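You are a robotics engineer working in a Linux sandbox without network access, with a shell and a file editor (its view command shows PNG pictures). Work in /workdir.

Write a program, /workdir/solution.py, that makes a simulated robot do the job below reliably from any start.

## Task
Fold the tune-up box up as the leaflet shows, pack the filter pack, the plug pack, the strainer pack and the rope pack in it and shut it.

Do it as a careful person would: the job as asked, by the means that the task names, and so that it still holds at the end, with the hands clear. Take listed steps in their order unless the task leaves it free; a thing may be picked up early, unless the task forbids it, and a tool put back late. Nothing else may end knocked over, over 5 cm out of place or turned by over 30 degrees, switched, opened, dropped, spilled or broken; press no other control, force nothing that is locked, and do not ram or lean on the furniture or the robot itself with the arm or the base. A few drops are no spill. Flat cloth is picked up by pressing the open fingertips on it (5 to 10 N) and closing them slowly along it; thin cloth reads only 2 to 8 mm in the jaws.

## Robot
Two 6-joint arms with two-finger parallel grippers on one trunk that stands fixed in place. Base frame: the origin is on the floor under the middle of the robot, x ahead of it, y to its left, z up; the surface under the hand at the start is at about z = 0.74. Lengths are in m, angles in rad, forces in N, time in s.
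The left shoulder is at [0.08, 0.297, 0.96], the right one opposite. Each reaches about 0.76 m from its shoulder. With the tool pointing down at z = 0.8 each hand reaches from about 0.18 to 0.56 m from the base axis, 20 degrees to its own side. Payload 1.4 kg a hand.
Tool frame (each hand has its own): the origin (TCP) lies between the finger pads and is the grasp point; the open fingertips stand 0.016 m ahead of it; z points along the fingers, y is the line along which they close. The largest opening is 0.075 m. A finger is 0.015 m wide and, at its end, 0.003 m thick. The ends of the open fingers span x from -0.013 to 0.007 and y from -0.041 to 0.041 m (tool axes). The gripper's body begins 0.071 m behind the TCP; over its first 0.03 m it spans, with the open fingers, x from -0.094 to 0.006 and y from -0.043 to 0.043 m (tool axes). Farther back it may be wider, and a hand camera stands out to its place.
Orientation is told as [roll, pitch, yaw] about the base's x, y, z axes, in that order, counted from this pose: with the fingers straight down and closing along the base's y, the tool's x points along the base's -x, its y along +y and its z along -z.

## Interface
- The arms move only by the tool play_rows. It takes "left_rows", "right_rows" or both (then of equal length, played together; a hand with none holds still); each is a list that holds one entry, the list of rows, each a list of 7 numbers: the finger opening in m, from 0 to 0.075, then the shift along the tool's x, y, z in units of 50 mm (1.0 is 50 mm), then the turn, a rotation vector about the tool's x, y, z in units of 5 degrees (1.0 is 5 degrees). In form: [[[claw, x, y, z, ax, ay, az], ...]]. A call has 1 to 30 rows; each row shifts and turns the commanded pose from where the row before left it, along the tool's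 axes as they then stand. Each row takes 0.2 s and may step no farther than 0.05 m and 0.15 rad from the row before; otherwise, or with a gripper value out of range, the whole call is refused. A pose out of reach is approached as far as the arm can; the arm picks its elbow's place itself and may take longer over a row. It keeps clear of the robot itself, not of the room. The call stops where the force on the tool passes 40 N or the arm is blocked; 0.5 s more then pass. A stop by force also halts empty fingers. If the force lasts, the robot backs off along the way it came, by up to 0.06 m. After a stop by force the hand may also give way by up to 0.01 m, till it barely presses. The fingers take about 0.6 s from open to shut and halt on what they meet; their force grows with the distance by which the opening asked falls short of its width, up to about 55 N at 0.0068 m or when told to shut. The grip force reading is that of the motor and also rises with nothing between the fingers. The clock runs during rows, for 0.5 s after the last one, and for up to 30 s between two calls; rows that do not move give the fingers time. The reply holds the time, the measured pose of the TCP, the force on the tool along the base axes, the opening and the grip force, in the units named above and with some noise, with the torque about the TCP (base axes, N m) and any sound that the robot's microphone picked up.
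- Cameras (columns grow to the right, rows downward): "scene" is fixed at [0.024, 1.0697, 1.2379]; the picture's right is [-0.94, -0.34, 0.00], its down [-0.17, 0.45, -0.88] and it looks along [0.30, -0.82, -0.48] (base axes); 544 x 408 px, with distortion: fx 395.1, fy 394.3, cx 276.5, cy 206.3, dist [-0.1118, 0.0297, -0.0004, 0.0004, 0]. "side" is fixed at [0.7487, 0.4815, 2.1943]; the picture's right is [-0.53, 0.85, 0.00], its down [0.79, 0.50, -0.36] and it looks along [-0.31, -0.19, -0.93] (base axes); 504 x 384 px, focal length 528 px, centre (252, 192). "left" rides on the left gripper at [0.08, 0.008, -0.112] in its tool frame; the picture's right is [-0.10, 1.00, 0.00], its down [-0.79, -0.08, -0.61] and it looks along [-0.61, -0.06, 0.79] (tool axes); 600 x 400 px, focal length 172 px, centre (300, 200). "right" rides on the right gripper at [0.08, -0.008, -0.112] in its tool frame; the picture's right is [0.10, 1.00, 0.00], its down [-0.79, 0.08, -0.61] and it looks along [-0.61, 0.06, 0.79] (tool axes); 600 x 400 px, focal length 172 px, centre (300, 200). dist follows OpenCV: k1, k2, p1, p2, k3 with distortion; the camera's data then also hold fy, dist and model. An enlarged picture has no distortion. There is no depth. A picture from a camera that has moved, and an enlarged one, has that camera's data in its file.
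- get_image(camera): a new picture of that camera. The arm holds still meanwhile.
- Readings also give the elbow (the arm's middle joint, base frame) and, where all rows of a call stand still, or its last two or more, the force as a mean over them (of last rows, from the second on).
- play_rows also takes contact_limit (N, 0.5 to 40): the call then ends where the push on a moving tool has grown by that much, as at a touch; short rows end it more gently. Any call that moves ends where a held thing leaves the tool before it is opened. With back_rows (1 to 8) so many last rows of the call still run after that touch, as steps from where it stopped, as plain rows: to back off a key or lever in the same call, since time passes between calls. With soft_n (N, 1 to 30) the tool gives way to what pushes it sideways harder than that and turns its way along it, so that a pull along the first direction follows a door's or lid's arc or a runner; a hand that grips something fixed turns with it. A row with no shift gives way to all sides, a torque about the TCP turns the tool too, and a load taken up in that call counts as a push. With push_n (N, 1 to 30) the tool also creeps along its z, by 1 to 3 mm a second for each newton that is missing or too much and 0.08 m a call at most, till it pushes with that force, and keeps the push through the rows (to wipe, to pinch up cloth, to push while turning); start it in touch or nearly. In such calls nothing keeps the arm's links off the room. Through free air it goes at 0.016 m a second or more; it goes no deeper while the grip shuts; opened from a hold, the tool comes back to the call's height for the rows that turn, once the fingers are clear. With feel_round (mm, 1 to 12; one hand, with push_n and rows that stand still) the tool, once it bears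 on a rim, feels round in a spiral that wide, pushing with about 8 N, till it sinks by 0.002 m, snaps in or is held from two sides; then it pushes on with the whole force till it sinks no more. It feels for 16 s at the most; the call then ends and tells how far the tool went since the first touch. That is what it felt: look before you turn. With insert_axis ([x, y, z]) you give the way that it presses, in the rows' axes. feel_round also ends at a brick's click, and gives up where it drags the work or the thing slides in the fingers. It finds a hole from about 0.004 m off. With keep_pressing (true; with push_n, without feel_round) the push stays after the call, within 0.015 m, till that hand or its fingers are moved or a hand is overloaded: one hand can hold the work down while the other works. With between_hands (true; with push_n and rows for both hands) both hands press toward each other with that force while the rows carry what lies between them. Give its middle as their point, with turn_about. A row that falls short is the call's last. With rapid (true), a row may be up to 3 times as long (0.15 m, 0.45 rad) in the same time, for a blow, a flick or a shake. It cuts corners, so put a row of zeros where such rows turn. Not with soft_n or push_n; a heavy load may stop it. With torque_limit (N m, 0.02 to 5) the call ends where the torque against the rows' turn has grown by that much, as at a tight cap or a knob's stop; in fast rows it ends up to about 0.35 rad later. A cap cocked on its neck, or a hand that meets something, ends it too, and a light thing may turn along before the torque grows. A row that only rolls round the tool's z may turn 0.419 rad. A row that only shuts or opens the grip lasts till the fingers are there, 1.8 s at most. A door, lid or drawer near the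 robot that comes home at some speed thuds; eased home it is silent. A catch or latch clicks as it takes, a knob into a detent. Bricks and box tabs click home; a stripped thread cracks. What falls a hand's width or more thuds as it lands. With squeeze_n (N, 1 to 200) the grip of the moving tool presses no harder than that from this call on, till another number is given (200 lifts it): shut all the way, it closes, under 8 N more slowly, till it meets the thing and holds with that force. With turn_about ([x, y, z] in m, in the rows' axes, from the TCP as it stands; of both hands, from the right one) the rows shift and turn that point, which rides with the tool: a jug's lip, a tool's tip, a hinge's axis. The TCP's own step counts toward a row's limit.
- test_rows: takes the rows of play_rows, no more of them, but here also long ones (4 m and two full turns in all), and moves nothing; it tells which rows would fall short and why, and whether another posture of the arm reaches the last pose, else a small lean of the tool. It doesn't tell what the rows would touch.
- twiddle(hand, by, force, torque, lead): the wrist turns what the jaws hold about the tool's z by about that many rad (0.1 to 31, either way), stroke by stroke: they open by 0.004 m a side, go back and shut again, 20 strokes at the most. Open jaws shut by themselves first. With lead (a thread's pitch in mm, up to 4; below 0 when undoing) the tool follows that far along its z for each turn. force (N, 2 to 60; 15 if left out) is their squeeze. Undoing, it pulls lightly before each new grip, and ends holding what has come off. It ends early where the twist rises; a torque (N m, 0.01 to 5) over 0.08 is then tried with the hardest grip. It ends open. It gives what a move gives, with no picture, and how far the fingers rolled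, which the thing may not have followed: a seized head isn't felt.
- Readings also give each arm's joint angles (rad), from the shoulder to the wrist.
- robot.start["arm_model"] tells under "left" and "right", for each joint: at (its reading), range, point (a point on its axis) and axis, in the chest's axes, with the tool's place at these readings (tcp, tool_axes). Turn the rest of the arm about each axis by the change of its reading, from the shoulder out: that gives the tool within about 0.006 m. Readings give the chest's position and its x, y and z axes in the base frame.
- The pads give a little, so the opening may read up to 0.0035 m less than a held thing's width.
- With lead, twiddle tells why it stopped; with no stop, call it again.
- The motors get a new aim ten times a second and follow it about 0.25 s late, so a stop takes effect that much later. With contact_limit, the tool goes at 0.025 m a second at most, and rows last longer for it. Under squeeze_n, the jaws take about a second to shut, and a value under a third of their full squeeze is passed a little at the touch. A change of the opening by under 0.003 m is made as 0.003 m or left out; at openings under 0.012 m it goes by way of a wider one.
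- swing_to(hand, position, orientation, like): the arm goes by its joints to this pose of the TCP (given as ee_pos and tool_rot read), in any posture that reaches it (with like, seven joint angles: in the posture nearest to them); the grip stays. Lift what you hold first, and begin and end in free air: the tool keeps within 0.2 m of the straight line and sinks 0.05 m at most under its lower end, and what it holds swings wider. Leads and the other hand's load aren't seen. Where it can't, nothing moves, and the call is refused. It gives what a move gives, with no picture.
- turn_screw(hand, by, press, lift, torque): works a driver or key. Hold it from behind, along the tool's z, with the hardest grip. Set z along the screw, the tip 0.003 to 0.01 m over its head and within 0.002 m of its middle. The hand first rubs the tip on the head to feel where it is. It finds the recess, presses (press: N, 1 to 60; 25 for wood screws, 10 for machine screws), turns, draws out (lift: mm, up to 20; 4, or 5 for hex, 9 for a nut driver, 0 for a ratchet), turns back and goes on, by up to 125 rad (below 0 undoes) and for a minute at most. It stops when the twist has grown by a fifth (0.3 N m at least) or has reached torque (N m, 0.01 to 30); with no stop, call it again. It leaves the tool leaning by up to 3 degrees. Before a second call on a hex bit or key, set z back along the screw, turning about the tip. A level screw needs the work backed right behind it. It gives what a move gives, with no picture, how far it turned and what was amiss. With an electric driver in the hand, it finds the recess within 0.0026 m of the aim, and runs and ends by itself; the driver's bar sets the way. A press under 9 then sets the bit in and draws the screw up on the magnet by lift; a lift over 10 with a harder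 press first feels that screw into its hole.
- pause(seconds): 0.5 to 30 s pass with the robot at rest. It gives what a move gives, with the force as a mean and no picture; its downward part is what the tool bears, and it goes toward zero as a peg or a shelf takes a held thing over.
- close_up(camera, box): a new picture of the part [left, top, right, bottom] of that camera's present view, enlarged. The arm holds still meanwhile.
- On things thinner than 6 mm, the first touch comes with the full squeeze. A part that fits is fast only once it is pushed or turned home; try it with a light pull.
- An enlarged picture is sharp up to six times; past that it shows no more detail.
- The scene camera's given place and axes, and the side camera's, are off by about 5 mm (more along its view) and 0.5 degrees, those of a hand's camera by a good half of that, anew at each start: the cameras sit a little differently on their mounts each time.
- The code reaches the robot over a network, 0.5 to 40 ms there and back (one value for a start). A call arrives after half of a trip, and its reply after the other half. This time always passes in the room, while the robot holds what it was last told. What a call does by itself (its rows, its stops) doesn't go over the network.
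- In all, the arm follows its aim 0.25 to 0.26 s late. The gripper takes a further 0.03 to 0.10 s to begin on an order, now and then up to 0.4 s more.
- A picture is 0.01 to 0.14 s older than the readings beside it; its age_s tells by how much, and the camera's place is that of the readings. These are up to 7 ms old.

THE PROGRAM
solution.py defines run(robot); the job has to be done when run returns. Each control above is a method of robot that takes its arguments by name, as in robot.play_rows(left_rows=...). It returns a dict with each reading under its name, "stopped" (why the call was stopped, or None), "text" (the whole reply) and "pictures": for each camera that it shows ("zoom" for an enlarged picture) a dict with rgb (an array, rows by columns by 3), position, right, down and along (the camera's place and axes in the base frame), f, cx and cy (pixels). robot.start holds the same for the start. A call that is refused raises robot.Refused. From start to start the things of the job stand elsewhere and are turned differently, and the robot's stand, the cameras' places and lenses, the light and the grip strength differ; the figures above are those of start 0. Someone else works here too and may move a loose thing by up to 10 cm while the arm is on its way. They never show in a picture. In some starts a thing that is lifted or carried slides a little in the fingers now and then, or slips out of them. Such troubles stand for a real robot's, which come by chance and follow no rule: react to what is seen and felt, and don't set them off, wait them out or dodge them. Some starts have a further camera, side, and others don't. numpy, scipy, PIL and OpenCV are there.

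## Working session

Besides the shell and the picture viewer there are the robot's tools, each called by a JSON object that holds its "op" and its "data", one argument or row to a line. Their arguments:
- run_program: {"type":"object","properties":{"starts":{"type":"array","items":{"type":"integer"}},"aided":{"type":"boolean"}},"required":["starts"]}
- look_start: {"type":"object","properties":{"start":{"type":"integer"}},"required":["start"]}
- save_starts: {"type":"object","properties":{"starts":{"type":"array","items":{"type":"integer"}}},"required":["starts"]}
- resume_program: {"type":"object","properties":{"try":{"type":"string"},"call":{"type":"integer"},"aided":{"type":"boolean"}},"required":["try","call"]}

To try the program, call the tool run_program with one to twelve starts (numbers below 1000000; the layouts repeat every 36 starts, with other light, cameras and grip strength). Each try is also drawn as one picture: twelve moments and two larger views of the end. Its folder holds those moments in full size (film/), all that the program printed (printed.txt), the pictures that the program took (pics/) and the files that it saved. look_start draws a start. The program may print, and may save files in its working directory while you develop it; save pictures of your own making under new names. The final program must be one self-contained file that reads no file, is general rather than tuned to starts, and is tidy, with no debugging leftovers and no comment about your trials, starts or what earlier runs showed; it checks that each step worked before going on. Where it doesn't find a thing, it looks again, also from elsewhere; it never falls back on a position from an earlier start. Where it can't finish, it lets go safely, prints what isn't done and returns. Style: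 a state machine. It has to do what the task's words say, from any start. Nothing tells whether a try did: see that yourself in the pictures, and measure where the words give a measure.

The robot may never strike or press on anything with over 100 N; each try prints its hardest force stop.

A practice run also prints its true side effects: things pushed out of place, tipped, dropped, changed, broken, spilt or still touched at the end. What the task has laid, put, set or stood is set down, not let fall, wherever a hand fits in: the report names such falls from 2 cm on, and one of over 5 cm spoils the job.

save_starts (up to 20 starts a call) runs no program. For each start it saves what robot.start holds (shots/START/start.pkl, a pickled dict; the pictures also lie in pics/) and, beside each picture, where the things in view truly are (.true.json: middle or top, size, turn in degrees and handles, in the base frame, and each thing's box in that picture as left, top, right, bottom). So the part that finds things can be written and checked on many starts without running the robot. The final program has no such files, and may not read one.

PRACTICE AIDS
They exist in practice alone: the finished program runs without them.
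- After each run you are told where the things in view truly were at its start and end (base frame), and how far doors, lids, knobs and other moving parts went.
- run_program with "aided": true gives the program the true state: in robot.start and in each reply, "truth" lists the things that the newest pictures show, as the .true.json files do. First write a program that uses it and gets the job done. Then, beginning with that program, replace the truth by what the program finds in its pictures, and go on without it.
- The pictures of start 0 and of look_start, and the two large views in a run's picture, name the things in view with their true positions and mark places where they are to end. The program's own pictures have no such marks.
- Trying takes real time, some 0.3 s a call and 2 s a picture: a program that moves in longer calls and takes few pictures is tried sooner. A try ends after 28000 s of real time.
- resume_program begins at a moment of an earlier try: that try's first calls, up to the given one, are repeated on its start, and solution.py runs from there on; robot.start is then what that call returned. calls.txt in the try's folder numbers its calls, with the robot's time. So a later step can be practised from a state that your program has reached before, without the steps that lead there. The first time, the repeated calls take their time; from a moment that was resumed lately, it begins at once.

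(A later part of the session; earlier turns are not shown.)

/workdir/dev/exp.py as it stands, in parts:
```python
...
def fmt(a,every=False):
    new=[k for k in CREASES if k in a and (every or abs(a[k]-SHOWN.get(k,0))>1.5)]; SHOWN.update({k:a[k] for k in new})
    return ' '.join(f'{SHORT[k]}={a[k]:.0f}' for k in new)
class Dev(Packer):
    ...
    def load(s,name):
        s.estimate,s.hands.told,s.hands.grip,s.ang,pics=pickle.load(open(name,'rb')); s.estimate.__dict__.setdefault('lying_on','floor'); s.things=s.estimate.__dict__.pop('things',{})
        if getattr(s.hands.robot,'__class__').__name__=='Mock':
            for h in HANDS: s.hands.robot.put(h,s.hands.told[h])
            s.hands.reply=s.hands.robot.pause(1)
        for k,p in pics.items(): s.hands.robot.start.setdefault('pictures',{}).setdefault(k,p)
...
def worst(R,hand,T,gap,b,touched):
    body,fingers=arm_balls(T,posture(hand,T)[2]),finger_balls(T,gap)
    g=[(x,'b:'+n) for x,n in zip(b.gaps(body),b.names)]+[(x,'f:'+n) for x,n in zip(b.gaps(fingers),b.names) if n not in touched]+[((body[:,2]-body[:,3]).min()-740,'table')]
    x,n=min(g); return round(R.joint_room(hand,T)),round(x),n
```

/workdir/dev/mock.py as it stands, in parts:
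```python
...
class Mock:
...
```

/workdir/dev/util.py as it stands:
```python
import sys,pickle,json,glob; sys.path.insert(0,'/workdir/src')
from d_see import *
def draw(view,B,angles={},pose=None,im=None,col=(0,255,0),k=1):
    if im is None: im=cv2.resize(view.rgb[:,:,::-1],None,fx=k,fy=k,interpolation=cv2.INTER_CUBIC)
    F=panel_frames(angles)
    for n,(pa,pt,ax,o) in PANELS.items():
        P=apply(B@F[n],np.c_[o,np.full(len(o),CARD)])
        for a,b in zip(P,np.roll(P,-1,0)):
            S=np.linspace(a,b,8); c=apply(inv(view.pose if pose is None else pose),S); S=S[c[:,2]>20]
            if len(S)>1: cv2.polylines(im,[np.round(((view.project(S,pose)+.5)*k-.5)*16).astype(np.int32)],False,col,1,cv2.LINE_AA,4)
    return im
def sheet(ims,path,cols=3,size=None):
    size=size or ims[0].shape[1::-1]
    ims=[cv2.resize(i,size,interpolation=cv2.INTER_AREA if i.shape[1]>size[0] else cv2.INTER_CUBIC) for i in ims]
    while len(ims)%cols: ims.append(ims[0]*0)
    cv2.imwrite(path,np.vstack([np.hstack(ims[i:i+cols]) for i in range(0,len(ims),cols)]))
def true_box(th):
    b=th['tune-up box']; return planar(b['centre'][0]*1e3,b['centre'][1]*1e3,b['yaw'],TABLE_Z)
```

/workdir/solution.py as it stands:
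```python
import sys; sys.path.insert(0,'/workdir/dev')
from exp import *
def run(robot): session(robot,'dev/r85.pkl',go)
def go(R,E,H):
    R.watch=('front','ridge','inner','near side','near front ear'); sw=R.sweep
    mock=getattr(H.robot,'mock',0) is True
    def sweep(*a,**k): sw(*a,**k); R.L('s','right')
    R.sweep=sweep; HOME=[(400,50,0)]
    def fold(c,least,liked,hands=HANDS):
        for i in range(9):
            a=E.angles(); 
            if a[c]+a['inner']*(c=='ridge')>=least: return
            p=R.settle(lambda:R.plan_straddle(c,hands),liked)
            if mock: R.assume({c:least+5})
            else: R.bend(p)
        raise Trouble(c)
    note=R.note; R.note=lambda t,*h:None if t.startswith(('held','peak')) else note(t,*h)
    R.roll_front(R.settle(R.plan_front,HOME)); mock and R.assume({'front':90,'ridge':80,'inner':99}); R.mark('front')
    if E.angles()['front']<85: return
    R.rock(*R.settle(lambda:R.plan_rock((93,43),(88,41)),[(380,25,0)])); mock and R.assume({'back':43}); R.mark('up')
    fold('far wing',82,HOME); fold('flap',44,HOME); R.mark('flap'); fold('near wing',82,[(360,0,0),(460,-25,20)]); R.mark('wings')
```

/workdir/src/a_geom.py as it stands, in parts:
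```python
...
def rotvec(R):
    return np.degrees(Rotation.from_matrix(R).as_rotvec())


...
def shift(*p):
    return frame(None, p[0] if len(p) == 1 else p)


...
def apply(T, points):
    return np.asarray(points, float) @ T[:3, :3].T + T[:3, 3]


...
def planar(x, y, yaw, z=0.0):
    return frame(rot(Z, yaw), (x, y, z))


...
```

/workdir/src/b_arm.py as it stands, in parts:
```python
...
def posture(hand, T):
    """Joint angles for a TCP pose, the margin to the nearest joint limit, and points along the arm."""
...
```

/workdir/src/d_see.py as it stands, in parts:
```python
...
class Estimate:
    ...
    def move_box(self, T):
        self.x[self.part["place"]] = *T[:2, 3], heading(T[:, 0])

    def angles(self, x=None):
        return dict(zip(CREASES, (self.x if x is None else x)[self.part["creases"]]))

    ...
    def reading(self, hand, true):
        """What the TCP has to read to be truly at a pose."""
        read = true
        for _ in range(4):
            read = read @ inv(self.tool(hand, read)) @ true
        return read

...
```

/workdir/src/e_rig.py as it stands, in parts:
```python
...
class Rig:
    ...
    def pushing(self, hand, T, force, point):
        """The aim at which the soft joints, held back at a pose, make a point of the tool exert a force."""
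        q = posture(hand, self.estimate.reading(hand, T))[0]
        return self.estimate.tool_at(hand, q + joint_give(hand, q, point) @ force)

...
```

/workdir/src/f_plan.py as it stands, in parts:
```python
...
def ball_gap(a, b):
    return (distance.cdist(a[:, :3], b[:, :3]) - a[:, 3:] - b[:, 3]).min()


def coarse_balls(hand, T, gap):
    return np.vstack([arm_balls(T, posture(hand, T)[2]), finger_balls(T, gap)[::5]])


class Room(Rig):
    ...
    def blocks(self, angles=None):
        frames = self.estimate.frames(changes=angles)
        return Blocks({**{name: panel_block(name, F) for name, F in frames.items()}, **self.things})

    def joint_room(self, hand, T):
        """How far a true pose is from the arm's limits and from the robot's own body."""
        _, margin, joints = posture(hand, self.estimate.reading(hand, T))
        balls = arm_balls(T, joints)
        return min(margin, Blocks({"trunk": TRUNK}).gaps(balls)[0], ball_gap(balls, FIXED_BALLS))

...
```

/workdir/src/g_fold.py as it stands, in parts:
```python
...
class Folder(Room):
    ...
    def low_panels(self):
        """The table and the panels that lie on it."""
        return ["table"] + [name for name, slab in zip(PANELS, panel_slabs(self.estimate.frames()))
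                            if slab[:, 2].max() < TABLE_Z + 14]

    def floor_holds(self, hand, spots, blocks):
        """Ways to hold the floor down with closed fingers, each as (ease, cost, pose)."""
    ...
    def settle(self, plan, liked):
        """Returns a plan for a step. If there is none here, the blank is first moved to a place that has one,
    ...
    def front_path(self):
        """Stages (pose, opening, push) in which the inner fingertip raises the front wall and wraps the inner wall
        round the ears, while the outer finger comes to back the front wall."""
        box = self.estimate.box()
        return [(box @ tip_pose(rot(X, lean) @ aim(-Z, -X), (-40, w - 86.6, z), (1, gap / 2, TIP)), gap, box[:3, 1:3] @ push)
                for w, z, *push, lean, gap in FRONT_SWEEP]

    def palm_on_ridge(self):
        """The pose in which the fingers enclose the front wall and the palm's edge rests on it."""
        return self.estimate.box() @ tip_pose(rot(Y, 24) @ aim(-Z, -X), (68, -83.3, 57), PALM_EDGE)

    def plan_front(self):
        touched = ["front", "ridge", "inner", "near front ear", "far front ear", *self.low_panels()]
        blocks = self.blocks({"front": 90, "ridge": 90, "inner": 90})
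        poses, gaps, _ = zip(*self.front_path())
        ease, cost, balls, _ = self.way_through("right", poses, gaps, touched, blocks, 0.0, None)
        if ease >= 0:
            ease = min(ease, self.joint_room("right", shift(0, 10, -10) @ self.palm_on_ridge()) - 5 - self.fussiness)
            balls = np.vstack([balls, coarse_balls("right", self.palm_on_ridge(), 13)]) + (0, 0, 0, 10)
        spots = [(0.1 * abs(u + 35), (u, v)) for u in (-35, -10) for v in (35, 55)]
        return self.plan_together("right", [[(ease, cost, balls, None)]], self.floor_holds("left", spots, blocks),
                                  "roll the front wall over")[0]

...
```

```bash
cd /workdir; cat src/h_shut.py src/i_pack.py dev/exp.py dev/chain.py dev/mock.py
```

```text
from g_fold import *


# ---------------------------------------------------------------- shutting the lid

RIDGE_TOP = (-82.5, 56.0)
LID_HALF_SHUT = 60.0
NEAR_HINGE = 35.0
TUCK = ((62, 72), (64, 86), (66, 99), (68, 110), (73, 110), (78, 106))      # lid and flap while the flap goes in
FRONT_WALL = ["front", "ridge", "inner", "near front ear", "far front ear"]


class Closer(Folder):
    def lid_pose(self, way, lid, back=90.0, spot=None):
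        """Fingers on the lid; unless told where, the nearer to its hinge the farther it is shut."""
        R, u = way
        spot = spot or np.interp(lid, (15, LID_HALF_SHUT), (135, NEAR_HINGE))
        return self.touching(R, {"back": back, "lid": lid}, "lid", spot_on("lid", u, spot))

    def flap_pose(self, way, lid, flap):
        R, u = way
        return self.touching(R, {"back": 90, "lid": lid, "flap": flap}, "flap", spot_on("flap", u, 28))

    def ridge_pose(self, way):
        R, u = way
        return tip_pose(R, apply(self.estimate.box(), (u, *RIDGE_TOP)), TIP_POINT)

    def plan_shutting(self):
        """How the left hand pushes the lid, and how the right one holds the front wall and then tucks the flap in."""
        angles, yaw = self.estimate.angles(), heading(self.estimate.box()[:, 0])
        stages = [(angles["lid"], angles["back"]), (angles["lid"], 90), (35, 90), (90, 90), (TUCK[-1][0], 90)]
        blocks = [self.blocks({"lid": lid, "back": back}) for lid, back in stages]
        pushes, tucks = [], []
        for u, tilt, aside, camera in itertools.product((-30, 0), (30, 40), (-30, 0, 30), range(0, 360, 30)):
            way = leaning(tilt, yaw + 90 + aside, camera), u
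            if posture("left", self.lid_pose(way, 90))[1] > 5:
                poses = [self.lid_pose(way, *stage) for stage in stages]
                ease = self.ease("left", poses, 0, ["lid", "flap"], blocks)
                pushes.append((ease, 0.05 * abs(u) + 0.03 * abs(aside), coarse_balls("left", poses[-1], 0), way))
        for u, tilt, camera in itertools.product((-30, 0, 30), (35, 45), (165, 180, 195, 210)):
            way = leaning(tilt, yaw - 90, yaw + camera), u
            poses = [self.lid_pose(way, 90, spot=135), self.flap_pose(way, *TUCK[-1]),
                     self.flap_pose(way, *TUCK[0]) @ shift(0, 0, -30), self.ridge_pose(way)]
            ease = self.ease("right", poses, 0, ["flap", "lid", *FRONT_WALL], [blocks[-2]] + 3 * blocks[-1:])
            tucks.append((ease, 0.05 * abs(u) + 0.1 * abs(camera - 180), coarse_balls("right", poses[0], 0), way))
        rooms = [(min(a[0], b[0], ball_gap(a[2], b[2]) - ARMS_APART), a, b) for a in pushes for b in tucks]
        return self.best([(room - a[1] - b[1], (a[3], b[3])) for room, a, b in rooms if room >= 0], "shut the lid")

    def lower_lid(self, push, tuck):
        """The right hand holds the front wall while the left one raises the back wall and brings the wings in."""
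        self.park("left")
        self.travel("right", shift(0, 0, 35) @ self.ridge_pose(tuck), grip=0)
        self.look("right")
        self.bear_down("right", self.ridge_pose(tuck), 10)
        self.note("holding", "right")
        angles = self.estimate.angles()
        self.travel("left", self.lid_pose(push, angles["lid"], angles["back"] - 9) @ shift(0, 0, -30), grip=0)
        self.look("left")
        angles = self.estimate.angles()
        self.go("left", *[self.lid_pose(push, angles["lid"], back) for back in np.linspace(angles["back"] - 9, 90, 7)],
                *[self.lid_pose(push, lid) for lid in np.linspace(angles["lid"], LID_HALF_SHUT, 8)[1:]], speed=70, settle=1)
        self.L("swept", "left")
        self.go("left", self.on_lid(push, LID_HALF_SHUT), settle=1)
        self.L("down", "left")
        self.assume({"back": 90, "lid": LID_HALF_SHUT})

    def on_lid(self, push, lid):
        """The aim at which the left hand holds the lid at an angle, against its crease."""
        normal = self.estimate.frames(changes={"back": 90, "lid": lid})["lid"][:3, 2]
        return self.pushing("left", self.lid_pose(push, lid), 4 * normal, TIP_POINT)

    def tuck_flap(self, push, tuck):
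        first = LID_HALF_SHUT, self.estimate.angles()["flap"] - 12
        self.go("right", shift(0, 0, 4) @ self.where("right") @ shift(0, 0, -25), shift(-45 * self.estimate.box()[:3, 1]) @ self.ridge_pose(tuck) @ shift(0, 0, -25),
                self.flap_pose(tuck, *first) @ shift(0, 0, -30), speed=80, settle=1)
        self.look("right")
        self.home_in("right", self.flap_pose(tuck, *first), within=2)
        self.L("ready", "right")
        for lid, flap in TUCK:
            self.move({"left": [self.on_lid(push, lid)], "right": [self.flap_pose(tuck, lid, flap)]}, speed=25, settle=1)
            self.L(f"tuck {lid} {flap}", "left", "right")
        self.go("right", self.where("right") @ shift(0, 0, -50), speed=80)
        self.L("away", "left")

    def press_home(self, push, tuck):
        self.go("right", shift(0, 0, 40) @ self.lid_pose(tuck, 74, spot=135), speed=80)
        for lid in (78, 82, 86, 90):
            self.move({"left": [self.on_lid(push, lid)], "right": [self.lid_pose(tuck, lid, spot=135)]}, speed=25, settle=1)
            self.L(f"press {lid}", "left", "right")
        self.press("right", tuck[0], TIP_POINT, 14)
        self.L("home", "right")
        self.lift_off("right")
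        self.L("right off", "right")
        self.lift_off("left")
        self.L("off", "left")
        self.park("right")
        self.park("left")
        self.hands.pause(20)
        self.shot("end", centre=(0, -40, 60), r=130)
        self.note(fmt_all(self))

    def shut(self):
        ways = self.plan_shutting()
        self.lower_lid(*ways)
        self.tuck_flap(*ways)
        self.press_home(*ways)
def fmt_all(R): return str({k:R.ang[k] for k in ('back','lid','flap','near wing','far wing') if k in R.ang})
from h_shut import *


# ---------------------------------------------------------------- packing

PACK_SIZES = {"rope": (66, 50, 24), "plug": (88, 25, 25), "filter": (100, 52, 26), "strainer": (70, 30, 28)}
SEATS = {"rope": (40, 36, 0), "strainer": (-40, 47, 0), "filter": (25, -34, 0), "plug": (-57, -22, 90)}
PACK_SQUEEZE = 12.0
CARRY_HEIGHT = 68.0


def half_size(name):
    return np.array(PACK_SIZES[name]) / 2


def pack_balls(name):
    """Balls that fill a pack, in its own frame."""
    half = half_size(name)
    radius = half.min()
    along, across = (np.linspace(radius - h, h - radius, math.ceil(h / radius)) for h in half[:2])
    return np.array([(a, b, 0, radius + 1) for a in along for b in across])


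class Packer(Closer):
    def put(self, name, pose):
        self.things[name] = (pose, half_size(name))

    def seats(self, name):
        u, v, yaw = SEATS[name]
        return [self.estimate.box() @ planar(u, v, yaw + turn, CARD + half_size(name)[2]) for turn in (0, 180)]

    def plan_carry(self, name, goals, hands):
        """Picks a hand, a grasp (the tool in the pack's frame), an opening and one of the goals."""
        pose, half = self.things[name]
        blocks, rated = self.blocks(), []
        for hand, side, pitch in itertools.product(hands, (-1, 1), range(-48, 37, 12)):
            grasp = tip_pose(aim(-Z, side * X) @ rot(Y, pitch), (0, 0, 17 - half[2]), (-3, 0, 6))
            poses = [pose @ grasp, shift(0, 0, CARRY_HEIGHT) @ pose @ grasp]
            gap = min(OPEN, 2 * half[1] + 26)
            ease = self.ease(hand, poses, gap, [name], blocks, 4)
            for goal in goals if ease >= 0 else ():
                there = [goal @ grasp, shift(0, 0, CARRY_HEIGHT) @ goal @ grasp]
                room = self.ease(hand, there, 2 * half[1] + 6, [name, "table", "floor"], blocks, 8)
                rated.append((ease + room - 0.05 * abs(pitch), (hand, grasp, gap, goal)))
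        return self.best(rated, f"carry the {name} pack")

    def pick(self, hand, name, grasp, gap):
        self.travel(hand, shift(0, 0, 55) @ self.things[name][0] @ grasp, grip=gap)
        self.see_pack(hand, name)
        T = self.things[name][0] @ grasp
        self.home_in(hand, shift(0, 0, 32) @ T, within=2)
        if self.go(hand, T, settle=1, contact_limit=15):
            raise Trouble(f"the fingers met something beside the {name} pack")
        self.hands.set_grip(hand, 0, squeeze_n=PACK_SQUEEZE)
        self.note("took " + name, hand)
        if abs(self.hands.gap(hand) - PACK_SIZES[name][1]) > 6:
            raise Trouble(f"the fingers missed the {name} pack")
        return inv(self.things.pop(name)[0]) @ self.where(hand)

    def carry(self, name, goals, hands=("right",)):
        hand, grasp, gap, goal = self.plan_carry(name, goals, hands)
        self.park(other(hand))
        box = self.estimate.box()
        grasp = self.pick(hand, name, grasp, gap)
        self.go(hand, shift(0, 0, CARRY_HEIGHT) @ self.where(hand), speed=100)
        load = pack_balls(name)
        load[:, :3] = apply(inv(grasp), load[:, :3])
        self.travel(hand, shift(0, 0, CARRY_HEIGHT) @ goal @ grasp, load=load, speed=120)
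        self.look(hand)
        grasp = self.see_held(hand, name, grasp)
        goal = self.estimate.box() @ inv(box) @ goal
        self.home_in(hand, shift(0, 0, 58) @ goal @ grasp, within=2)
        self.home_in(hand, shift(0, 0, 32) @ goal @ grasp, within=1.5)
        self.note("over", hand)
        self.go(hand, shift(0, 0, -2) @ goal @ grasp, settle=1, contact_limit=12)
        self.note("down", hand)
        self.go(hand, grip=PACK_SIZES[name][1] + 7, settle=1, squeeze_n=200)
        self.put(name, goal)
        self.go(hand, shift(0, 0, 70) @ self.where(hand), speed=80)
        self.note("left", hand)

    def is_free(self, name, pose, margin):
        """Whether a pack could lie there, on the table and clear of everything else."""
        balls = pack_balls(name)
        balls[:, :3] = apply(pose, balls[:, :3])
        blocks = self.blocks()
        return min(map(self.inland, balls)) > 30 and all(gap > margin for n, gap in zip(blocks.names, blocks.gaps(balls)) if n != name)

    def parking_places(self, name):
        places = [planar(x, y, yaw, TABLE_Z + half_size(name)[2]) for y in range(-440, -270, 40) for x in range(280, 530, 40)
                  for yaw in (0, 180)]
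        return [pose for pose in places if self.is_free(name, pose, 35)]

    def fetch(self, name):
        """Presses the closed fingertips on a pack that is too far off to be gripped, and slides it nearer."""
        pose, half = self.things[name]
        top, blocks, rated = apply(pose, half * Z), self.blocks(), []
        for hand in HANDS:
            outward = heading(top - arm_base(hand))
            pulls = [(length * (rot(Z, outward + aside) @ -X), length * cosd(aside)) for aside in range(-60, 61, 20) for length in (70, 110, 150)]
            pulls = [(pull, gain) for pull, gain in pulls if all(self.is_free(name, shift(s * pull) @ pose, 5 + 20 * s) for s in (0.25, 0.5, 0.75, 1))]
            for tilt, camera in itertools.product((30, 40, 50, 58, 65), (-100, -75, -50, 0, 50, 75, 100)):
                T = tip_pose(leaning(tilt, outward + 180, outward + 180 + camera), top, TIP_POINT)
                ease = self.ease(hand, [T, shift(0, 0, 40) @ T], 0, [name], blocks, 12)
                rated += [(min(ease, self.ease(hand, [shift(s * pull) @ T for s in (0.5, 1)], 0, [name], blocks)) + 0.1 * gain
                           - 0.1 * tilt - 15 * (hand == "left"), (hand, T, pull)) for pull, gain in pulls if ease >= 0]
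        hand, T, pull = self.best(rated, f"reach the {name} pack")
        self.park(other(hand))
        self.travel(hand, shift(0, 0, 40) @ T, grip=0)
        self.see_pack(hand, name)
        T = shift(self.things[name][0][:3, 3] - pose[:3, 3]) @ T
        self.stroke(hand, T, pull, 6)
        self.put(name, shift(pull) @ self.things[name][0])
import sys; sys.path.insert(0,'/workdir/src'); sys.path.insert(0,'/workdir/dev')
from i_pack import *
from util import draw,sheet,true_box
import pickle,os,copy
from scipy.spatial import ConvexHull
np.set_printoptions(precision=1,suppress=True,linewidth=200)
NAMES={'left side':'near side','right side':'far side','left front ear':'near front ear','right front ear':'far front ear','left back ear':'near back ear','right back ear':'far back ear','front wall':'front','wall top':'ridge','inner wall':'inner','back wall':'back','lid':'lid','lid flap':'flap','left lid wing':'near wing','right lid wing':'far wing'}
SHORT={'near side':'nS','far side':'fS','near front ear':'nFE','far front ear':'fFE','near back ear':'nBE','far back ear':'fBE','front':'F','ridge':'R','inner':'I','back':'B','lid':'L','flap':'T','near wing':'nW','far wing':'fW'}
def true_angles(reply):
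    return {NAMES[t['name'][12:]]:t['now'] for t in reply.get('truth',[]) if t['name'][12:] in NAMES}
def tbox(reply):
    for t in reply.get('truth',[]):
        if t['name']=='tune-up box': return t
def ints(v): return ','.join(str(int(round(x))) for x in v)
SHOWN={}
def fmt(a,every=False):
    new=[k for k in CREASES if k in a and (every or abs(a[k]-SHOWN.get(k,0))>1.5)]; SHOWN.update({k:a[k] for k in new})
    return ' '.join(f'{SHORT[k]}={a[k]:.0f}' for k in new)
class Dev(Packer):
    verbose=False
    def note(s,text,*hands):
        if text[0]=='#' and not (s.verbose is True or s.verbose and any(k in text for k in s.verbose)): return
        if hands: s.log(text,*hands)
        else: print(text)
    def __init__(s,robot):
        if 'left_ee_pos' not in robot.start: robot.start=robot.pause(seconds=0.5)
        super().__init__(robot); mv=s.hands.move
        def loud(*a,**k):
            r=mv(*a,**k)
            if r: print('   !!',r[:90],[l[:250] for l in s.hands.reply['text'].split('\n') if 'out of reach' in l])
            return r
        if getattr(robot,'mock',0) is True:
            s.hands.force=lambda h:np.array([0,0,.1]); s.bear_down=lambda h,T,*a,**k:s.go(h,T)
        s.hands.move=loud; s.shots=[]; s.ang={}; s.ang.update(true_angles(robot.start))
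    def log(s,tag,*hands):
        r=s.hands.reply; a=true_angles(r); s.ang.update(a); b=tbox(r); out=f"{r['time']:.0f}s {tag} {fmt(a)}"
        if b: out+=f" box={b['centre'][0]*1e3:.0f},{b['centre'][1]*1e3:.0f},{b['yaw']:.0f}"+(f" z{b['centre'][2]*1e3:.0f} tilt{b['tilt']}" if b['tilt'] or b['centre'][2]>.7435 else '')
        for h in hands:
            T=inv(s.estimate.box())@s.where(h); Bx=s.estimate.box()[:3,:3]
            out+=f" | {h[0]} {ints(apply(T,(1,0,TIP)))} F={ints(Bx.T@s.hands.force(h))} g={s.hands.gap(h):.1f}/{r[h+'_grip_force']:.0f}N"
        for k in r:
            if 'sound' in k or 'heard' in k: out+=f' {k}={r[k]}'
        print(out)
    def shot(s,tag,cams=('scene',),centre=(0,0,40),r=170):
        for c in cams:
            v=s.view(c,None if c in HANDS else apply(s.estimate.box(),np.array(centre)+cuboid((-r,r),(-r,r),(-r*.3,r*.5))))
            s.ang.update(true_angles(s.hands.seen))
            im=cv2.resize(v.rgb[:,:,::-1],(544,408)); cv2.putText(im,tag,(3,18),0,.6,(0,0,255),2); s.shots.append(im)
        sheet(s.shots[-12:],'sheet.png',3)
    def look(s,hand):
        v=s.keep(hand); s.scene_too(); E=s.estimate; s.sync(False)
        if getattr(s.hands.robot,'mock',0) is True: return
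        E.blur(E.part['place'],[2,2,.7]); T0=inv(E.box())@s.where(hand); sh=E.fit([v]); T1=inv(E.box())@s.where(hand); b=tbox(s.hands.seen)
        if sh<.8 or s.verbose is True: print(f'  look {hand[0]} {sh:.2f} d=',apply(T1,TIP_POINT)-apply(T0,TIP_POINT),'err',E.x[E.part['place']]-[b['centre'][0]*1e3,b['centre'][1]*1e3,b['yaw']] if b else '')
    pending=False
    def scene_too(s):
        if s.pending: seen=s.hands.seen; s.keep('scene',(np.vstack(panel_slabs(s.estimate.frames()))[None]+cuboid((-30,30),(-30,30),(-10,30))[:,None]).reshape(-1,3)); s.pending=False; s.hands.seen=seen
    def assume(s,angles,sure=True):
        for k,v in angles.items(): s.estimate.x[s.estimate.crease_index(k)]=v
    def truth_packs(s,reply):
        for t in reply.get('truth',[]):
            if t['name'].endswith(' pack'): s.put(t['name'][:-5],planar(t['centre'][0]*1e3,t['centre'][1]*1e3,t['yaw'],t['centre'][2]*1e3))
    def see_pack(s,hand,name):
        s.keep(hand); s.truth_packs(s.hands.seen)
        if getattr(s.hands.robot,'mock',0) is True: s.hands.robot.width=PACK_SIZES[name][1]/1e3
    def see_held(s,hand,name,grasp):
        s.keep(hand); return grasp
    edge=288
    def inland(s,p): return p[0]-s.edge
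    def keep(s,cam,around=None):
        v=s.view(cam,around); s.ang.update(true_angles(s.hands.seen)); s.k=getattr(s,'k',0)+1
        pickle.dump(dict(view=v,est=copy.deepcopy(s.estimate),ang=dict(s.ang),box=tbox(s.hands.seen),truth=s.hands.seen.get('truth')),open(f'v{s.k:03d}.pkl','wb')); return v
    def disturbed(s,*creases,drift=4):
        s.log('after'); s.pending=True; s.sync(False); s.estimate.blur(s.estimate.part['place'],[drift,drift,drift*.35])
    def sync(s,place=True):
        b=tbox(s.hands.reply) or tbox(getattr(s.hands,"seen",{}))
        if b and place and s.estimate.lying_on=='floor': s.estimate.x[s.estimate.part['place']]=[b['centre'][0]*1e3,b['centre'][1]*1e3,b['yaw']]
        if getattr(s.hands.robot,'mock',0) is True: return
        for k,v in s.ang.items(): s.estimate.x[s.estimate.crease_index(k)]=v
    def mark(s,name):
        s.hands.pause(.5); s.save(f'm_{name}.pkl'); print(f"MARK {name} {s.hands.reply['time']:.1f}")
    def save(s,name): s.estimate.things=s.things; pickle.dump((s.estimate,s.hands.told,s.hands.grip,s.ang,{k:dict(p) for k,p in s.hands.robot.start['pictures'].items()}),open(name,'wb'))
    def load(s,name):
        s.estimate,s.hands.told,s.hands.grip,s.ang,pics=pickle.load(open(name,'rb')); s.estimate.__dict__.setdefault('lying_on','floor'); s.things=s.estimate.__dict__.pop('things',{})
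        if getattr(s.hands.robot,'__class__').__name__=='Mock':
            for h in HANDS: s.hands.robot.put(h,s.hands.told[h])
            s.hands.reply=s.hands.robot.pause(1)
        for k,p in pics.items(): s.hands.robot.start.setdefault('pictures',{}).setdefault(k,p)
def lean(yaw,pitch=0,roll=0): return rot(Z,yaw)@rot(Y,-pitch)@rot(X,roll)@TOOL_DOWN
def home(hand): s=side_of(hand); return frame(lean(0),(250,s*400,930))
def calibrate(R):
    E=R.estimate; R.sync(); c=E.box()[:3,3]
    for hand in HANDS:
        s=side_of(hand); R.swing(other(hand),home(other(hand)))
        for i,(dx,dy,z,yaw,pitch,roll) in enumerate([(-60,0,880,-20,0,0),(0,-50,800,-40,20,0),(0,-50,800,-40,45,0),(0,0,800,-90,30,0),(-30,0,800,-40,10,35),(-30,0,800,-40,10,-35),(-60,60,800,30,0,0),(-100,0,800,-120,0,0)]):
            T=frame(lean(s*yaw,pitch,s*roll),(c[0]+dx,c[1]+s*dy,z))
            if posture(hand,T)[1]<3 or not R.swing(hand,T): continue
            b=R.where(hand); sh=E.fit([R.view(hand)]); print(hand,i,round(sh,2),R.where(hand)[:3,3]-b[:3,3])
        R.swing(hand,frame(lean(-s*40),(c[0],c[1]+10,785)))
        v=R.view(hand,apply(R.where(hand),cuboid((-12,25),(-60,60),(16,)))); print(E.fit_fingertips(v,R.hands.gap(hand)),E.x[E.part[hand,'mount']])
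        print(E.fit([R.view(hand)]))
        R.swing(hand,home(hand))
    for c in ('scene','side'):
        print(c,E.fit([R.view(c,np.vstack(panel_slabs(E.frames())))]),E.x[E.part[c]])

def press(R,hand,Rb,uv,z=CARD,force=12,grip=0):
    B=R.estimate.box(); T=lambda h:B@tip_pose(Rb,(*uv,z+h))
    R.go(hand,T(25),grip=grip); R.go(hand,T(5),speed=60)
    R.go(hand,T(-8),speed=15,contact_limit=3); R.log('touch',hand)
    if force: R.go(hand,shift(0,0,-force/2.5)@R.aimed(hand),speed=20); R.log('press',hand)

def tips(R,hand,T):
    E=R.estimate
    print('swing',R.swing(hand,T))
    v=R.view(hand,apply(R.where(hand),cuboid((-12,25),(-60,60),(16,)))); print(E.fit_fingertips(v,R.hands.gap(hand)),E.x[E.part[hand,'mount']])
    print(E.fit([R.view(hand)]))
def refit(R,hand):
    b=R.where(hand); sh=R.estimate.fit([R.view(hand)]); print('refit',hand,round(sh,2),R.where(hand)[:3,3]-b[:3,3])
def touch(R,hand,Rb,uv,z,force=6,tip=(0,0,TIP),grip=0):
    """returns the height at which the surface was felt"""
    B=R.estimate.box(); T=lambda h:B@tip_pose(Rb,(*uv,h),tip)
    R.go(hand,T(z+12),grip=grip,speed=80); h=z-3
    for i in range(6):
        R.go(hand,T(h),speed=25,settle=2); f=R.hands.force(hand)[2]; m=apply(inv(B)@R.where(hand),tip)[2]
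        if f>4 and m-h>2: break
        h-=3
    s=m+0.15*f; print(f'touch {hand} expected {z} felt {s:.1f} F={f}')
    R.go(hand,T(s-force/1.7),speed=25,settle=2)
    return s
def session(robot,state,body,rebase=False):
    R=Dev(robot); now=dict(R.ang); R.load('/workdir/'+state); R.ang.update(now)
    if rebase:
        for h in HANDS: R.rebase(h); R.hands.grip[h]=R.hands.gap(h)
    R.sync(False)
    try: body(R,R.estimate,R.hands)
    except Trouble as e: print('TROUBLE',e)
    finally: R.save('a.pkl')
def L(R,tag,*hs):
    H=R.hands; a=true_angles(H.reply); SHOWN.update(a); R.log(tag+' '+' '.join(f'{SHORT[k]}:{a[k]}' for k in R.watch if k in a),*hs)
    for l in H.reply['text'].split('\n'):
        if any(k in l for k in ('sound','heard','click','mic')): print('   >>',l[:150])
Dev.L=L; Dev.watch=('front','ridge','inner','near side','far side')
def worst(R,hand,T,gap,b,touched):
    body,fingers=arm_balls(T,posture(hand,T)[2]),finger_balls(T,gap)
    g=[(x,'b:'+n) for x,n in zip(b.gaps(body),b.names)]+[(x,'f:'+n) for x,n in zip(b.gaps(fingers),b.names) if n not in touched]+[((body[:,2]-body[:,3]).min()-740,'table')]
    x,n=min(g); return round(R.joint_room(hand,T)),round(x),n
import sys; sys.path.insert(0,'/workdir/dev')
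from exp import *
def run(robot): session(robot,'dev/s21a.pkl',go,True)
def go(R,E,H):
    R.watch=('back','lid','flap','near wing','far wing')
    mock=getattr(H.robot,'mock',0) is True
    def fold(c,least,liked,hands=HANDS):
        for i in range(9):
            a=E.angles(); 
            if a[c]+a['inner']*(c=='ridge')>=least: return
            p=R.settle(lambda:R.plan_straddle(c,hands),liked)
            if mock: R.assume({c:least+5})
            else: R.bend(p)
        raise Trouble(c)
    R.sync()
    for n,p in dict(filter=(372,-276,173,753),plug=(489,-223,16,752.5),strainer=(621,-353,8,754),rope=(631,-236,-141,752)).items(): R.put(n,planar(*p))
    note=R.note; R.note=lambda t,*h:None if t.startswith(('work','down','shut','held','peak')) else note(t,*h)
    HOME=[(400,50,0)]
    R.pull_in(); fold('far side',76,HOME); fold('near side',76,[(400,50,20),(400,50,-20)]); R.mark('sides')
    for e in ('near back ear','far back ear'): R.turn_back_ear(e,*R.settle(lambda:R.plan_back_ear(e),HOME)); mock and R.assume({e:85})
    for e in ('near front ear','far front ear'): R.turn_front_ear(e,*R.settle(lambda:R.plan_front_ear(e),HOME)); mock and R.assume({e:85})
    R.mark('ears')
    fold('ridge',14,HOME,('left',)); R.mark('ridge')
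    R.roll_front(R.settle(R.plan_front,HOME)); mock and R.assume({'front':90,'ridge':80,'inner':99}); R.mark('front')
    R.rock(*R.settle(lambda:R.plan_rock((93,43),(88,41)),[(380,25,0)])); mock and R.assume({'back':43}); R.mark('up')
    fold('far wing',82,HOME); fold('flap',44,HOME); R.mark('flap'); fold('near wing',82,[(360,0,0),(460,-25,20)]); R.mark('wings')
"""dry run: python3 dev/mock.py [state.pkl]  (kinematics only)"""
import sys,pickle,os,runpy,copy; sys.path.insert(0,'/workdir/src'); sys.path.insert(0,'/workdir/dev')
from b_arm import *
class Mock:
    class Refused(Exception): pass
    mock=True; width=.003; sq=200
    def __init__(s):
        s.start=pickle.load(open('/workdir/shots/21/start.pkl','rb')); s.r=dict(s.start); s.r['stopped']=None; s.r['text']=''; s.n=0
        s.start['stopped']=None
        s.T={h:Hands(s).pose(h) for h in HANDS}
    def put(s,h,T):
        s.T[h]=T; s.r[h+'_ee_pos']=(T[:3,3]/1000).tolist(); s.r[h+'_tool_rot']=Rotation.from_matrix(T[:3,:3]@TOOL_DOWN).as_euler('xyz').tolist()
    def play_rows(s,**k):
        s.sq=k.get('squeeze_n',s.sq); s.n+=1; assert set(k)<={'left_rows','right_rows','contact_limit','back_rows','soft_n','push_n','keep_pressing','torque_limit','squeeze_n','turn_about','rapid'},k
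        for h in HANDS:
            if h+'_rows' in k:
                rows=k[h+'_rows'][0]; assert 1<=len(rows)<=30
                T=s.T[h]; z0=T[2,3] if abs(s.r[h+'_contact_force'][2])<10 and len(rows)<6 else -1e3 if len(rows)>=6 else T[2,3]+7
                for r in rows:
                    assert 0<=r[0]<=.075 and np.linalg.norm(r[1:4])<=1 and np.linalg.norm(r[4:])*5<=8.59,r
                    T=T@frame(from_rotvec(np.array(r[4:])*5),np.array(r[1:4])*50)
                s.put(h,T); s.r[h+'_finger_gap']=max(rows[-1][0],s.width if s.sq==12 else .003); s.r[h+'_contact_force']=[0,0,20*(s.T[h][2,3]<z0-5)]
        s.r['time']+=1; return copy.copy(s.r)
    def pause(s,seconds): return copy.copy(s.r)
    def swing_to(s,hand,position,orientation,like):
        s.put(hand,frame(Rotation.from_euler('xyz',orientation).as_matrix()@TOOL_DOWN,np.array(position)*1e3)); return copy.copy(s.r)
    def pic(s,c):
        p=dict(s.start['pictures'][c])
        if c in HANDS:
            C=s.T[c]@camera_mount(c); p.update(position=C[:3,3]/1e3,right=C[:3,0],down=C[:3,1],along=C[:3,2],rgb=p['rgb']*0)
        return p
    def get_image(s,camera): return {'pictures':{camera:s.pic(camera)}}
    def close_up(s,camera,box): return {'pictures':{'zoom':s.pic(camera)}}
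if __name__=='__main__':
    os.makedirs('/tmp/mock',exist_ok=True); os.chdir('/tmp/mock')
    m=Mock(); runpy.run_path('/workdir/solution.py')['run'](m); print('calls',m.n)
```

```bash
cd /workdir; tail -25 runs/089_start21/printed.txt | cut -c1-220; echo; grep -n -i -E "work|down|click|shut" runs/062_start21/printed.txt | head -40 | cut -c1-200
```

```text
653s s F:-0.0 R:12.0 I:7.3 nS:80.2 nFE:77.3  box=398,74,-1 | r -39,-192,4 F=2,-1,1 g=0.0/40N
654s s F:1.7 R:17.0 I:11.0 nS:80.2 nFE:77.3  box=398,74,-1 | r -39,-187,17 F=2,-3,-1 g=0.0/40N
655s s F:7.0 R:23.6 I:15.6 nS:80.2 nFE:77.3  box=398,74,-1 | r -39,-176,36 F=0,-3,-1 g=0.0/40N
657s s F:15.9 R:29.2 I:19.3 nS:80.2 nFE:77.3  box=398,74,-1 | r -39,-165,53 F=-1,-1,-3 g=9.8/0N
658s s F:32.7 R:39.0 I:21.3 nS:80.2 nFE:77.3  box=398,74,-1 | r -39,-143,68 F=1,-4,1 g=29.7/0N
659s s F:63.1 R:32.3 I:17.2 nS:77.3 nFE:81.8  box=398,74,-1 | r -40,-116,74 F=-1,-3,2 g=47.6/0N
660s s F:82.0 R:31.8 I:16.8 nS:76.4 nFE:87.3  box=398,74,-1 | r -41,-89,72 F=-1,-3,3 g=51.4/0N
662s s F:91.8 R:39.4 I:20.8 nS:77.7 nFE:100.9  box=398,74,-1 | r -41,-74,63 F=-4,-2,6 g=51.8/1N
663s s F:92.4 R:34.7 I:51.2 nS:79.7 nFE:102.8  box=398,74,-1 | r -44,-72,52 F=2,-2,11 g=51.8/0N
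664s s F:91.9 R:29.5 I:66.1 nS:81.0 nFE:101.2  box=398,74,-1 | r -48,-74,48 F=3,-2,24 g=44.1/0N
665s s F:91.4 R:22.6 I:79.8 nS:81.7 nFE:98.8  box=398,74,-1 | r -50,-74,43 F=1,0,28 g=32.9/2N
666s s F:88.9 R:30.2 I:104.9 nS:83.9 nFE:89.4  box=398,74,-1 | r -48,-78,34 F=2,2,24 g=25.9/19N
667s shut I=109 box=398,74,-1 | r -48,-78,33 F=1,2,22 g=23.8/20N
672s down 0 R=48 I=122 nS=88 fS=88 box=399,77,0 | r -49,-81,20 F=-6,-7,8 g=14.0/6N
673s down 4  box=399,77,0 | r -50,-81,19 F=7,2,12 g=13.6/5N
674s down 8  box=399,77,0 | r -50,-81,18 F=4,-1,14 g=13.6/4N
675s work F=90 R=56 I=116 box=400,78,0 | r -48,-81,15 F=-17,-13,24 g=13.6/6N
   !! stopped in row 1 (right hand): the force on the tool passed its limit at 41 N (the reading []
676s work R=62 box=405,83,0 | r -42,-79,15 F=-2,-2,4 g=8.8/30N
677s work R=59 I=114 box=405,82,0 | r -42,-78,16 F=0,-1,6 g=13.6/4N
TROUBLE a pose is out of the arm's reach

12:1998s shut F:89.1 R:29.4 I:108.5 nS:84.1 nFE:89.5  box=400,65,-1 | r -47,-73,33 F=2,-1,23 g=26.6/20N
14:2003s down 0 F:90.4 R:48.9 I:121.7 nS:87.5 nFE:89.9  box=402,68,0 | r -53,-81,22 F=3,-1,7 g=13.6/5N
15:2004s down 4 F:90.5 R:49.6 I:121.3 nS:87.6 nFE:90.0  box=402,68,0 | r -54,-81,20 F=-4,-7,12 g=13.6/4N
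16:2005s down 8 F:90.5 R:50.1 I:120.9 nS:87.6 nFE:90.0  box=402,68,0 | r -54,-81,19 F=-4,-7,16 g=13.6/4N
18:2007s shut F:90.5 R:57.1 I:122.1 nS:87.7 nFE:90.0  box=402,68,0 | r -55,-84,17 F=6,2,19 g=8.8/30N
21:2010s shut F:89.9 R:70.3 I:109.8 nS:88.4 nFE:89.6  box=402,68,0 | r -57,-85,14 F=7,3,23 g=8.8/34N
22:2011s open F:89.7 R:81.2 I:98.0 nS:88.8 nFE:89.6  box=402,68,0 | r -56,-86,13 F=4,1,22 g=12.9/0N heard=click, click
23:   >> heard: click, click
```

```bash
cd /workdir; ls runs/062_start21 | head; cat runs/062_start21/printed.txt | cut -c1-200 | head -30; ls runs/062_start21/*.py; cat runs/062_start21/solution.py 2>/dev/null | head -50
```

```text
a.pkl
calls.txt
film
film.png
pics
printed.txt
sheet.png
solution.py
v001.pkl
best roll the front wall over: 1.2
1976s hold R=14 nS=81 nFE=80 nBE=86 fS=78 fFE=88 fBE=81 box=400,65,-1 | l -39,37,2 F=-1,-0,19 g=0.0/36N
  look r 0.88 d= [1.3 3.3 3. ] err [-1.1 -3.7  0.5]
1987s sweep (0, 73) F:72.0 R:33.3 I:31.0 nS:78.6 nFE:84.9  box=400,65,-1 | r -41,-105,60 F=-1,-2,2 g=45.1/0N
1988s sweep (22, 76) F:85.9 R:31.2 I:29.7 nS:78.4 nFE:88.6  box=400,65,-1 | r -42,-83,63 F=-3,-4,2 g=45.1/0N
1990s sweep (36, 69) F:91.6 R:29.8 I:41.1 nS:78.5 nFE:96.3  box=400,65,-1 | r -42,-71,59 F=-2,-6,6 g=45.1/0N
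1991s sweep (42, 54) F:91.3 R:25.4 I:65.1 nS:79.2 nFE:94.8  box=400,65,-1 | r -45,-64,53 F=2,-4,8 g=45.1/0N
1992s sweep (39, 40) F:91.0 R:21.5 I:79.7 nS:80.0 nFE:93.3  box=400,65,-1 | r -46,-67,49 F=1,-7,17 g=42.0/0N
1994s sweep (31, 29) F:90.7 R:17.6 I:92.8 nS:80.8 nFE:91.9  box=400,65,-1 | r -48,-68,45 F=1,-5,22 g=35.0/13N
1995s sweep (20, 21) F:90.5 R:19.4 I:101.1 nS:82.0 nFE:91.5  box=400,65,-1 | r -48,-70,38 F=1,-4,28 g=32.5/19N
1997s sweep (10, 18) F:89.0 R:25.6 I:105.4 nS:83.2 nFE:89.4  box=400,65,-1 | r -48,-72,34 F=0,-3,26 g=29.7/16N
1998s shut F:89.1 R:29.4 I:108.5 nS:84.1 nFE:89.5  box=400,65,-1 | r -47,-73,33 F=2,-1,23 g=26.6/20N
2002s pitched F:90.5 R:47.8 I:121.2 nS:87.4 nFE:90.0  box=402,68,0 | r -52,-80,25 F=2,-3,5 g=14.0/6N
2003s down 0 F:90.4 R:48.9 I:121.7 nS:87.5 nFE:89.9  box=402,68,0 | r -53,-81,22 F=3,-1,7 g=13.6/5N
2004s down 4 F:90.5 R:49.6 I:121.3 nS:87.6 nFE:90.0  box=402,68,0 | r -54,-81,20 F=-4,-7,12 g=13.6/4N
2005s down 8 F:90.5 R:50.1 I:120.9 nS:87.6 nFE:90.0  box=402,68,0 | r -54,-81,19 F=-4,-7,16 g=13.6/4N
2006s press F:90.3 R:50.8 I:120.4 nS:87.6 nFE:89.8  box=402,68,0 | r -55,-82,17 F=4,0,20 g=13.6/5N
2007s shut F:90.5 R:57.1 I:122.1 nS:87.7 nFE:90.0  box=402,68,0 | r -55,-84,17 F=6,2,19 g=8.8/30N
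2008s open F:90.4 R:60.0 I:114.2 nS:87.9 nFE:90.1  box=402,68,0 | r -56,-83,17 F=2,-1,19 g=12.6/2N
2009s press F:90.1 R:66.8 I:107.6 nS:88.2 nFE:89.7  box=402,68,0 | r -56,-83,14 F=1,1,23 g=12.9/2N
2010s shut F:89.9 R:70.3 I:109.8 nS:88.4 nFE:89.6  box=402,68,0 | r -57,-85,14 F=7,3,23 g=8.8/34N
2011s open F:89.7 R:81.2 I:98.0 nS:88.8 nFE:89.6  box=402,68,0 | r -56,-86,13 F=4,1,22 g=12.9/0N heard=click, click
   >> heard: click, click
TROUBLE a pose is out of the arm's reach
runs/062_start21/solution.py
import sys; sys.path.insert(0,'/workdir/dev')
from exp import *
def run(robot): session(robot,'dev/a55.pkl',go,True)
def go(R,E,H):
    R.watch=('front','ridge','inner','near side','near front ear')
    R.roll_front(); R.shot('end',centre=(0,-40,30),r=120)
```

```bash
cd /workdir; cat > /tmp/t.py <<'E'
import sys; sys.path.insert(0,'/workdir/dev')
from exp import *
from mock import Mock
R=Dev(Mock()); R.load('/workdir/dev/r85.pkl'); E=R.estimate
R.note=lambda *a:None
for p in [(400,65,0),(398,76,0),(400,50,0),(400,25,0),(400,0,0),(380,25,0),(380,0,0),(420,0,0),(420,25,0),(400,25,10),(400,25,-10),(400,-25,0),(380,-25,0),(360,0,0)]:
    E.move_box(planar(*p,740)); T=R.palm_on_ridge(); q,m,_=posture('right',E.reading('right',T))
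    try: R.plan_front(); ok=True
    except NoRoom: ok=False
    A=R.pushing('right',T,-22*Z,PALM_EDGE)
    print(p,q,round(m),ok,apply(A,PALM_EDGE)-apply(T,PALM_EDGE),rotvec(A[:3,:3]@T[:3,:3].T))
E
python3 /tmp/t.py
```

```text
(400, 65, 0) [35.8 73.4 42.3 79.1 74.8 29.8] 9 True [ -6.7  -5.7 -16.8] [-1.7  1.8 -0.5]
(398, 76, 0) [37.  76.  37.1 81.5 74.4 30.9] 6 False [ -6.6  -5.8 -17.1] [-1.8  1.9 -0.5]
(400, 50, 0) [34.4 69.9 49.7 75.6 75.3 28.5] 12 True [ -6.8  -5.5 -16.2] [-1.6  1.8 -0.5]
(400, 25, 0) [32.  65.4 58.8 71.5 76.1 26.1] 17 False [ -6.9  -5.2 -15.2] [-1.5  1.8 -0.5]
(400, 0, 0) [29.4 62.  65.9 68.4 77.  23.7] 20 False [ -6.9  -4.8 -14.4] [-1.4  1.7 -0.4]
(380, 25, 0) [33.4 60.7 68.5 66.3 75.6 27.4] 22 False [ -6.8  -5.4 -14.1] [-1.5  1.7 -0.5]
(380, 0, 0) [30.7 57.7 74.6 63.7 76.6 24.9] 24 False [ -6.8  -4.9 -13.3] [-1.4  1.6 -0.5]
(420, 0, 0) [28.2 67.2 55.3 74.  77.5 22.5] 14 False [ -6.9  -4.6 -15.6] [-1.4  1.8 -0.4]
(420, 25, 0) [30.7 71.6 46.2 78.2 76.6 24.9] 10 False [ -6.8  -5.  -16.4] [-1.5  1.8 -0.5]
(400, 25, 10) [32.4 73.1 43.4 81.  79.6 17. ] 7 False [ -6.1  -4.9 -16.6] [-1.5  1.6 -0.4]
(400, 25, -10) [31.9 59.5 70.8 63.1 72.8 35.8] 25 False [ -7.7  -5.5 -13.9] [-1.5  1.9 -0.6]
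(400, -25, 0) [26.7 59.2 71.6 65.9 78.  21.1] 22 False [ -6.9  -4.4 -13.6] [-1.3  1.6 -0.4]
(380, -25, 0) [27.9 55.2 79.8 61.5 77.6 22.2] 26 False [ -6.7  -4.5 -12.5] [-1.3  1.6 -0.4]
(360, 0, 0) [32.1 54.  82.2 59.5 76.1 26.2] 28 False [ -6.6  -5.  -12.2] [-1.4  1.5 -0.5]
```

```bash
cd /workdir; cat > /tmp/t.py <<'E'
import sys; sys.path.insert(0,'/workdir/dev')
from exp import *
from mock import Mock
R=Dev(Mock()); R.load('/workdir/dev/r85.pkl'); E=R.estimate
R.note=lambda *a:None
print(R.things.keys(), fmt(E.angles(),True))
for p in [(400,50,0),(400,25,0),(400,0,0),(380,25,0),(380,50,0),(400,25,-10),(400,50,-10),(420,50,-10),(420,25,-10),(420,50,-20)]:
    E.move_box(planar(*p,740))
    touched = ["front", "ridge", "inner", "near front ear", "far front ear", *R.low_panels()]
    b = R.blocks({"front": 90, "ridge": 90, "inner": 90})
    w=[worst(R,'right',T,52,b,touched) for T,g,_ in R.front_path()]
    holds=R.floor_holds("left", [(0.1 * abs(u + 35), (u, v)) for u in (-35, -10) for v in (35, 55)], b)
    balls=np.vstack([coarse_balls('right',T,g) for T,g,_ in R.front_path()]+[coarse_balls("right", R.palm_on_ridge(), 13)])+(0,0,0,10)
    print(p,[x[0] for x in w],min(w,key=lambda x:x[1])[1:],R.joint_room('right',shift(0, 10, -10) @R.palm_on_ridge()).round(), max((round(min(h[0],ball_gap(balls,coarse_balls('left',h[2],0))-12)) for h in holds if h[0]>=0),default=None))
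E
python3 /tmp/t.py
```

```text
dict_keys(['filter', 'plug', 'strainer', 'rope']) F=-0 R=12 I=7 B=-0 L=0 T=-0 nS=80 nFE=77 nBE=83 nW=-0 fS=81 fFE=83 fBE=84 fW=0
(400, 50, 0) [52, 53, 53, 53, 54, 54, 55, 56, 63, 60, 51, 44, 46] (3, 'f:plug') 11.0 15
(400, 25, 0) [52, 52, 52, 53, 53, 53, 54, 55, 62, 61, 53, 47, 48] (-4, 'f:filter') 16.0 15
(400, 0, 0) [52, 52, 52, 52, 52, 53, 53, 54, 61, 61, 55, 49, 51] (-14, 'f:filter') 20.0 15
(380, 25, 0) [48, 48, 48, 48, 49, 51, 52, 53, 58, 62, 56, 49, 51] (-4, 'f:filter') 22.0 15
(380, 50, 0) [47, 47, 48, 49, 50, 52, 54, 56, 61, 62, 54, 47, 48] (9, 'f:filter') 18.0 15
(400, 25, -10) [34, 36, 37, 38, 40, 42, 45, 48, 55, 63, 57, 49, 50] (-4, 'f:filter') 25.0 15
(400, 50, -10) [34, 37, 37, 39, 41, 44, 47, 50, 58, 64, 55, 46, 48] (11, 'f:filter') 22.0 15
(420, 50, -10) [41, 42, 42, 44, 46, 49, 52, 55, 63, 63, 52, 43, 45] (13, 'f:filter') 16.0 15
(420, 25, -10) [41, 42, 42, 43, 45, 48, 50, 53, 60, 64, 54, 46, 48] (-2, 'f:filter') 20.0 15
(420, 50, -20) [11, 16, 19, 23, 27, 34, 42, 46, 55, 64, 55, 45, 47] (11, 'f:filter') 27.0 15
```

```bash
cd /workdir; python3 - <<'E'
import re
s=open('src/g_fold.py').read()
s=s.replace('self.joint_room("right", shift(0, 10, -10) @ self.palm_on_ridge()) - 5 - self.fussiness)','self.joint_room("right", shift(0, 10, -10) @ self.palm_on_ridge()) - 16 - self.fussiness)')
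open('src/g_fold.py','w').write(s)
s=open('solution.py').read()
s=s.replace("R.settle(R.plan_front,HOME)","R.settle(R.plan_front,[(400,50,-10)])")
open('solution.py','w').write(s)
E
python3 dev/mock.py | tail -8 | cut -c1-200
```

```text
66s tilt 93  | l -101,126,83 F=0,0,0 g=3.0/0N
67s tilt 43  | l -101,48,84 F=0,0,0 g=3.0/0N
68s opened  | l -101,48,84 F=0,0,0 g=30.0/0N
69s after 
MARK up 69.0
MARK flap 69.0
MARK wings 69.0
calls 69
```

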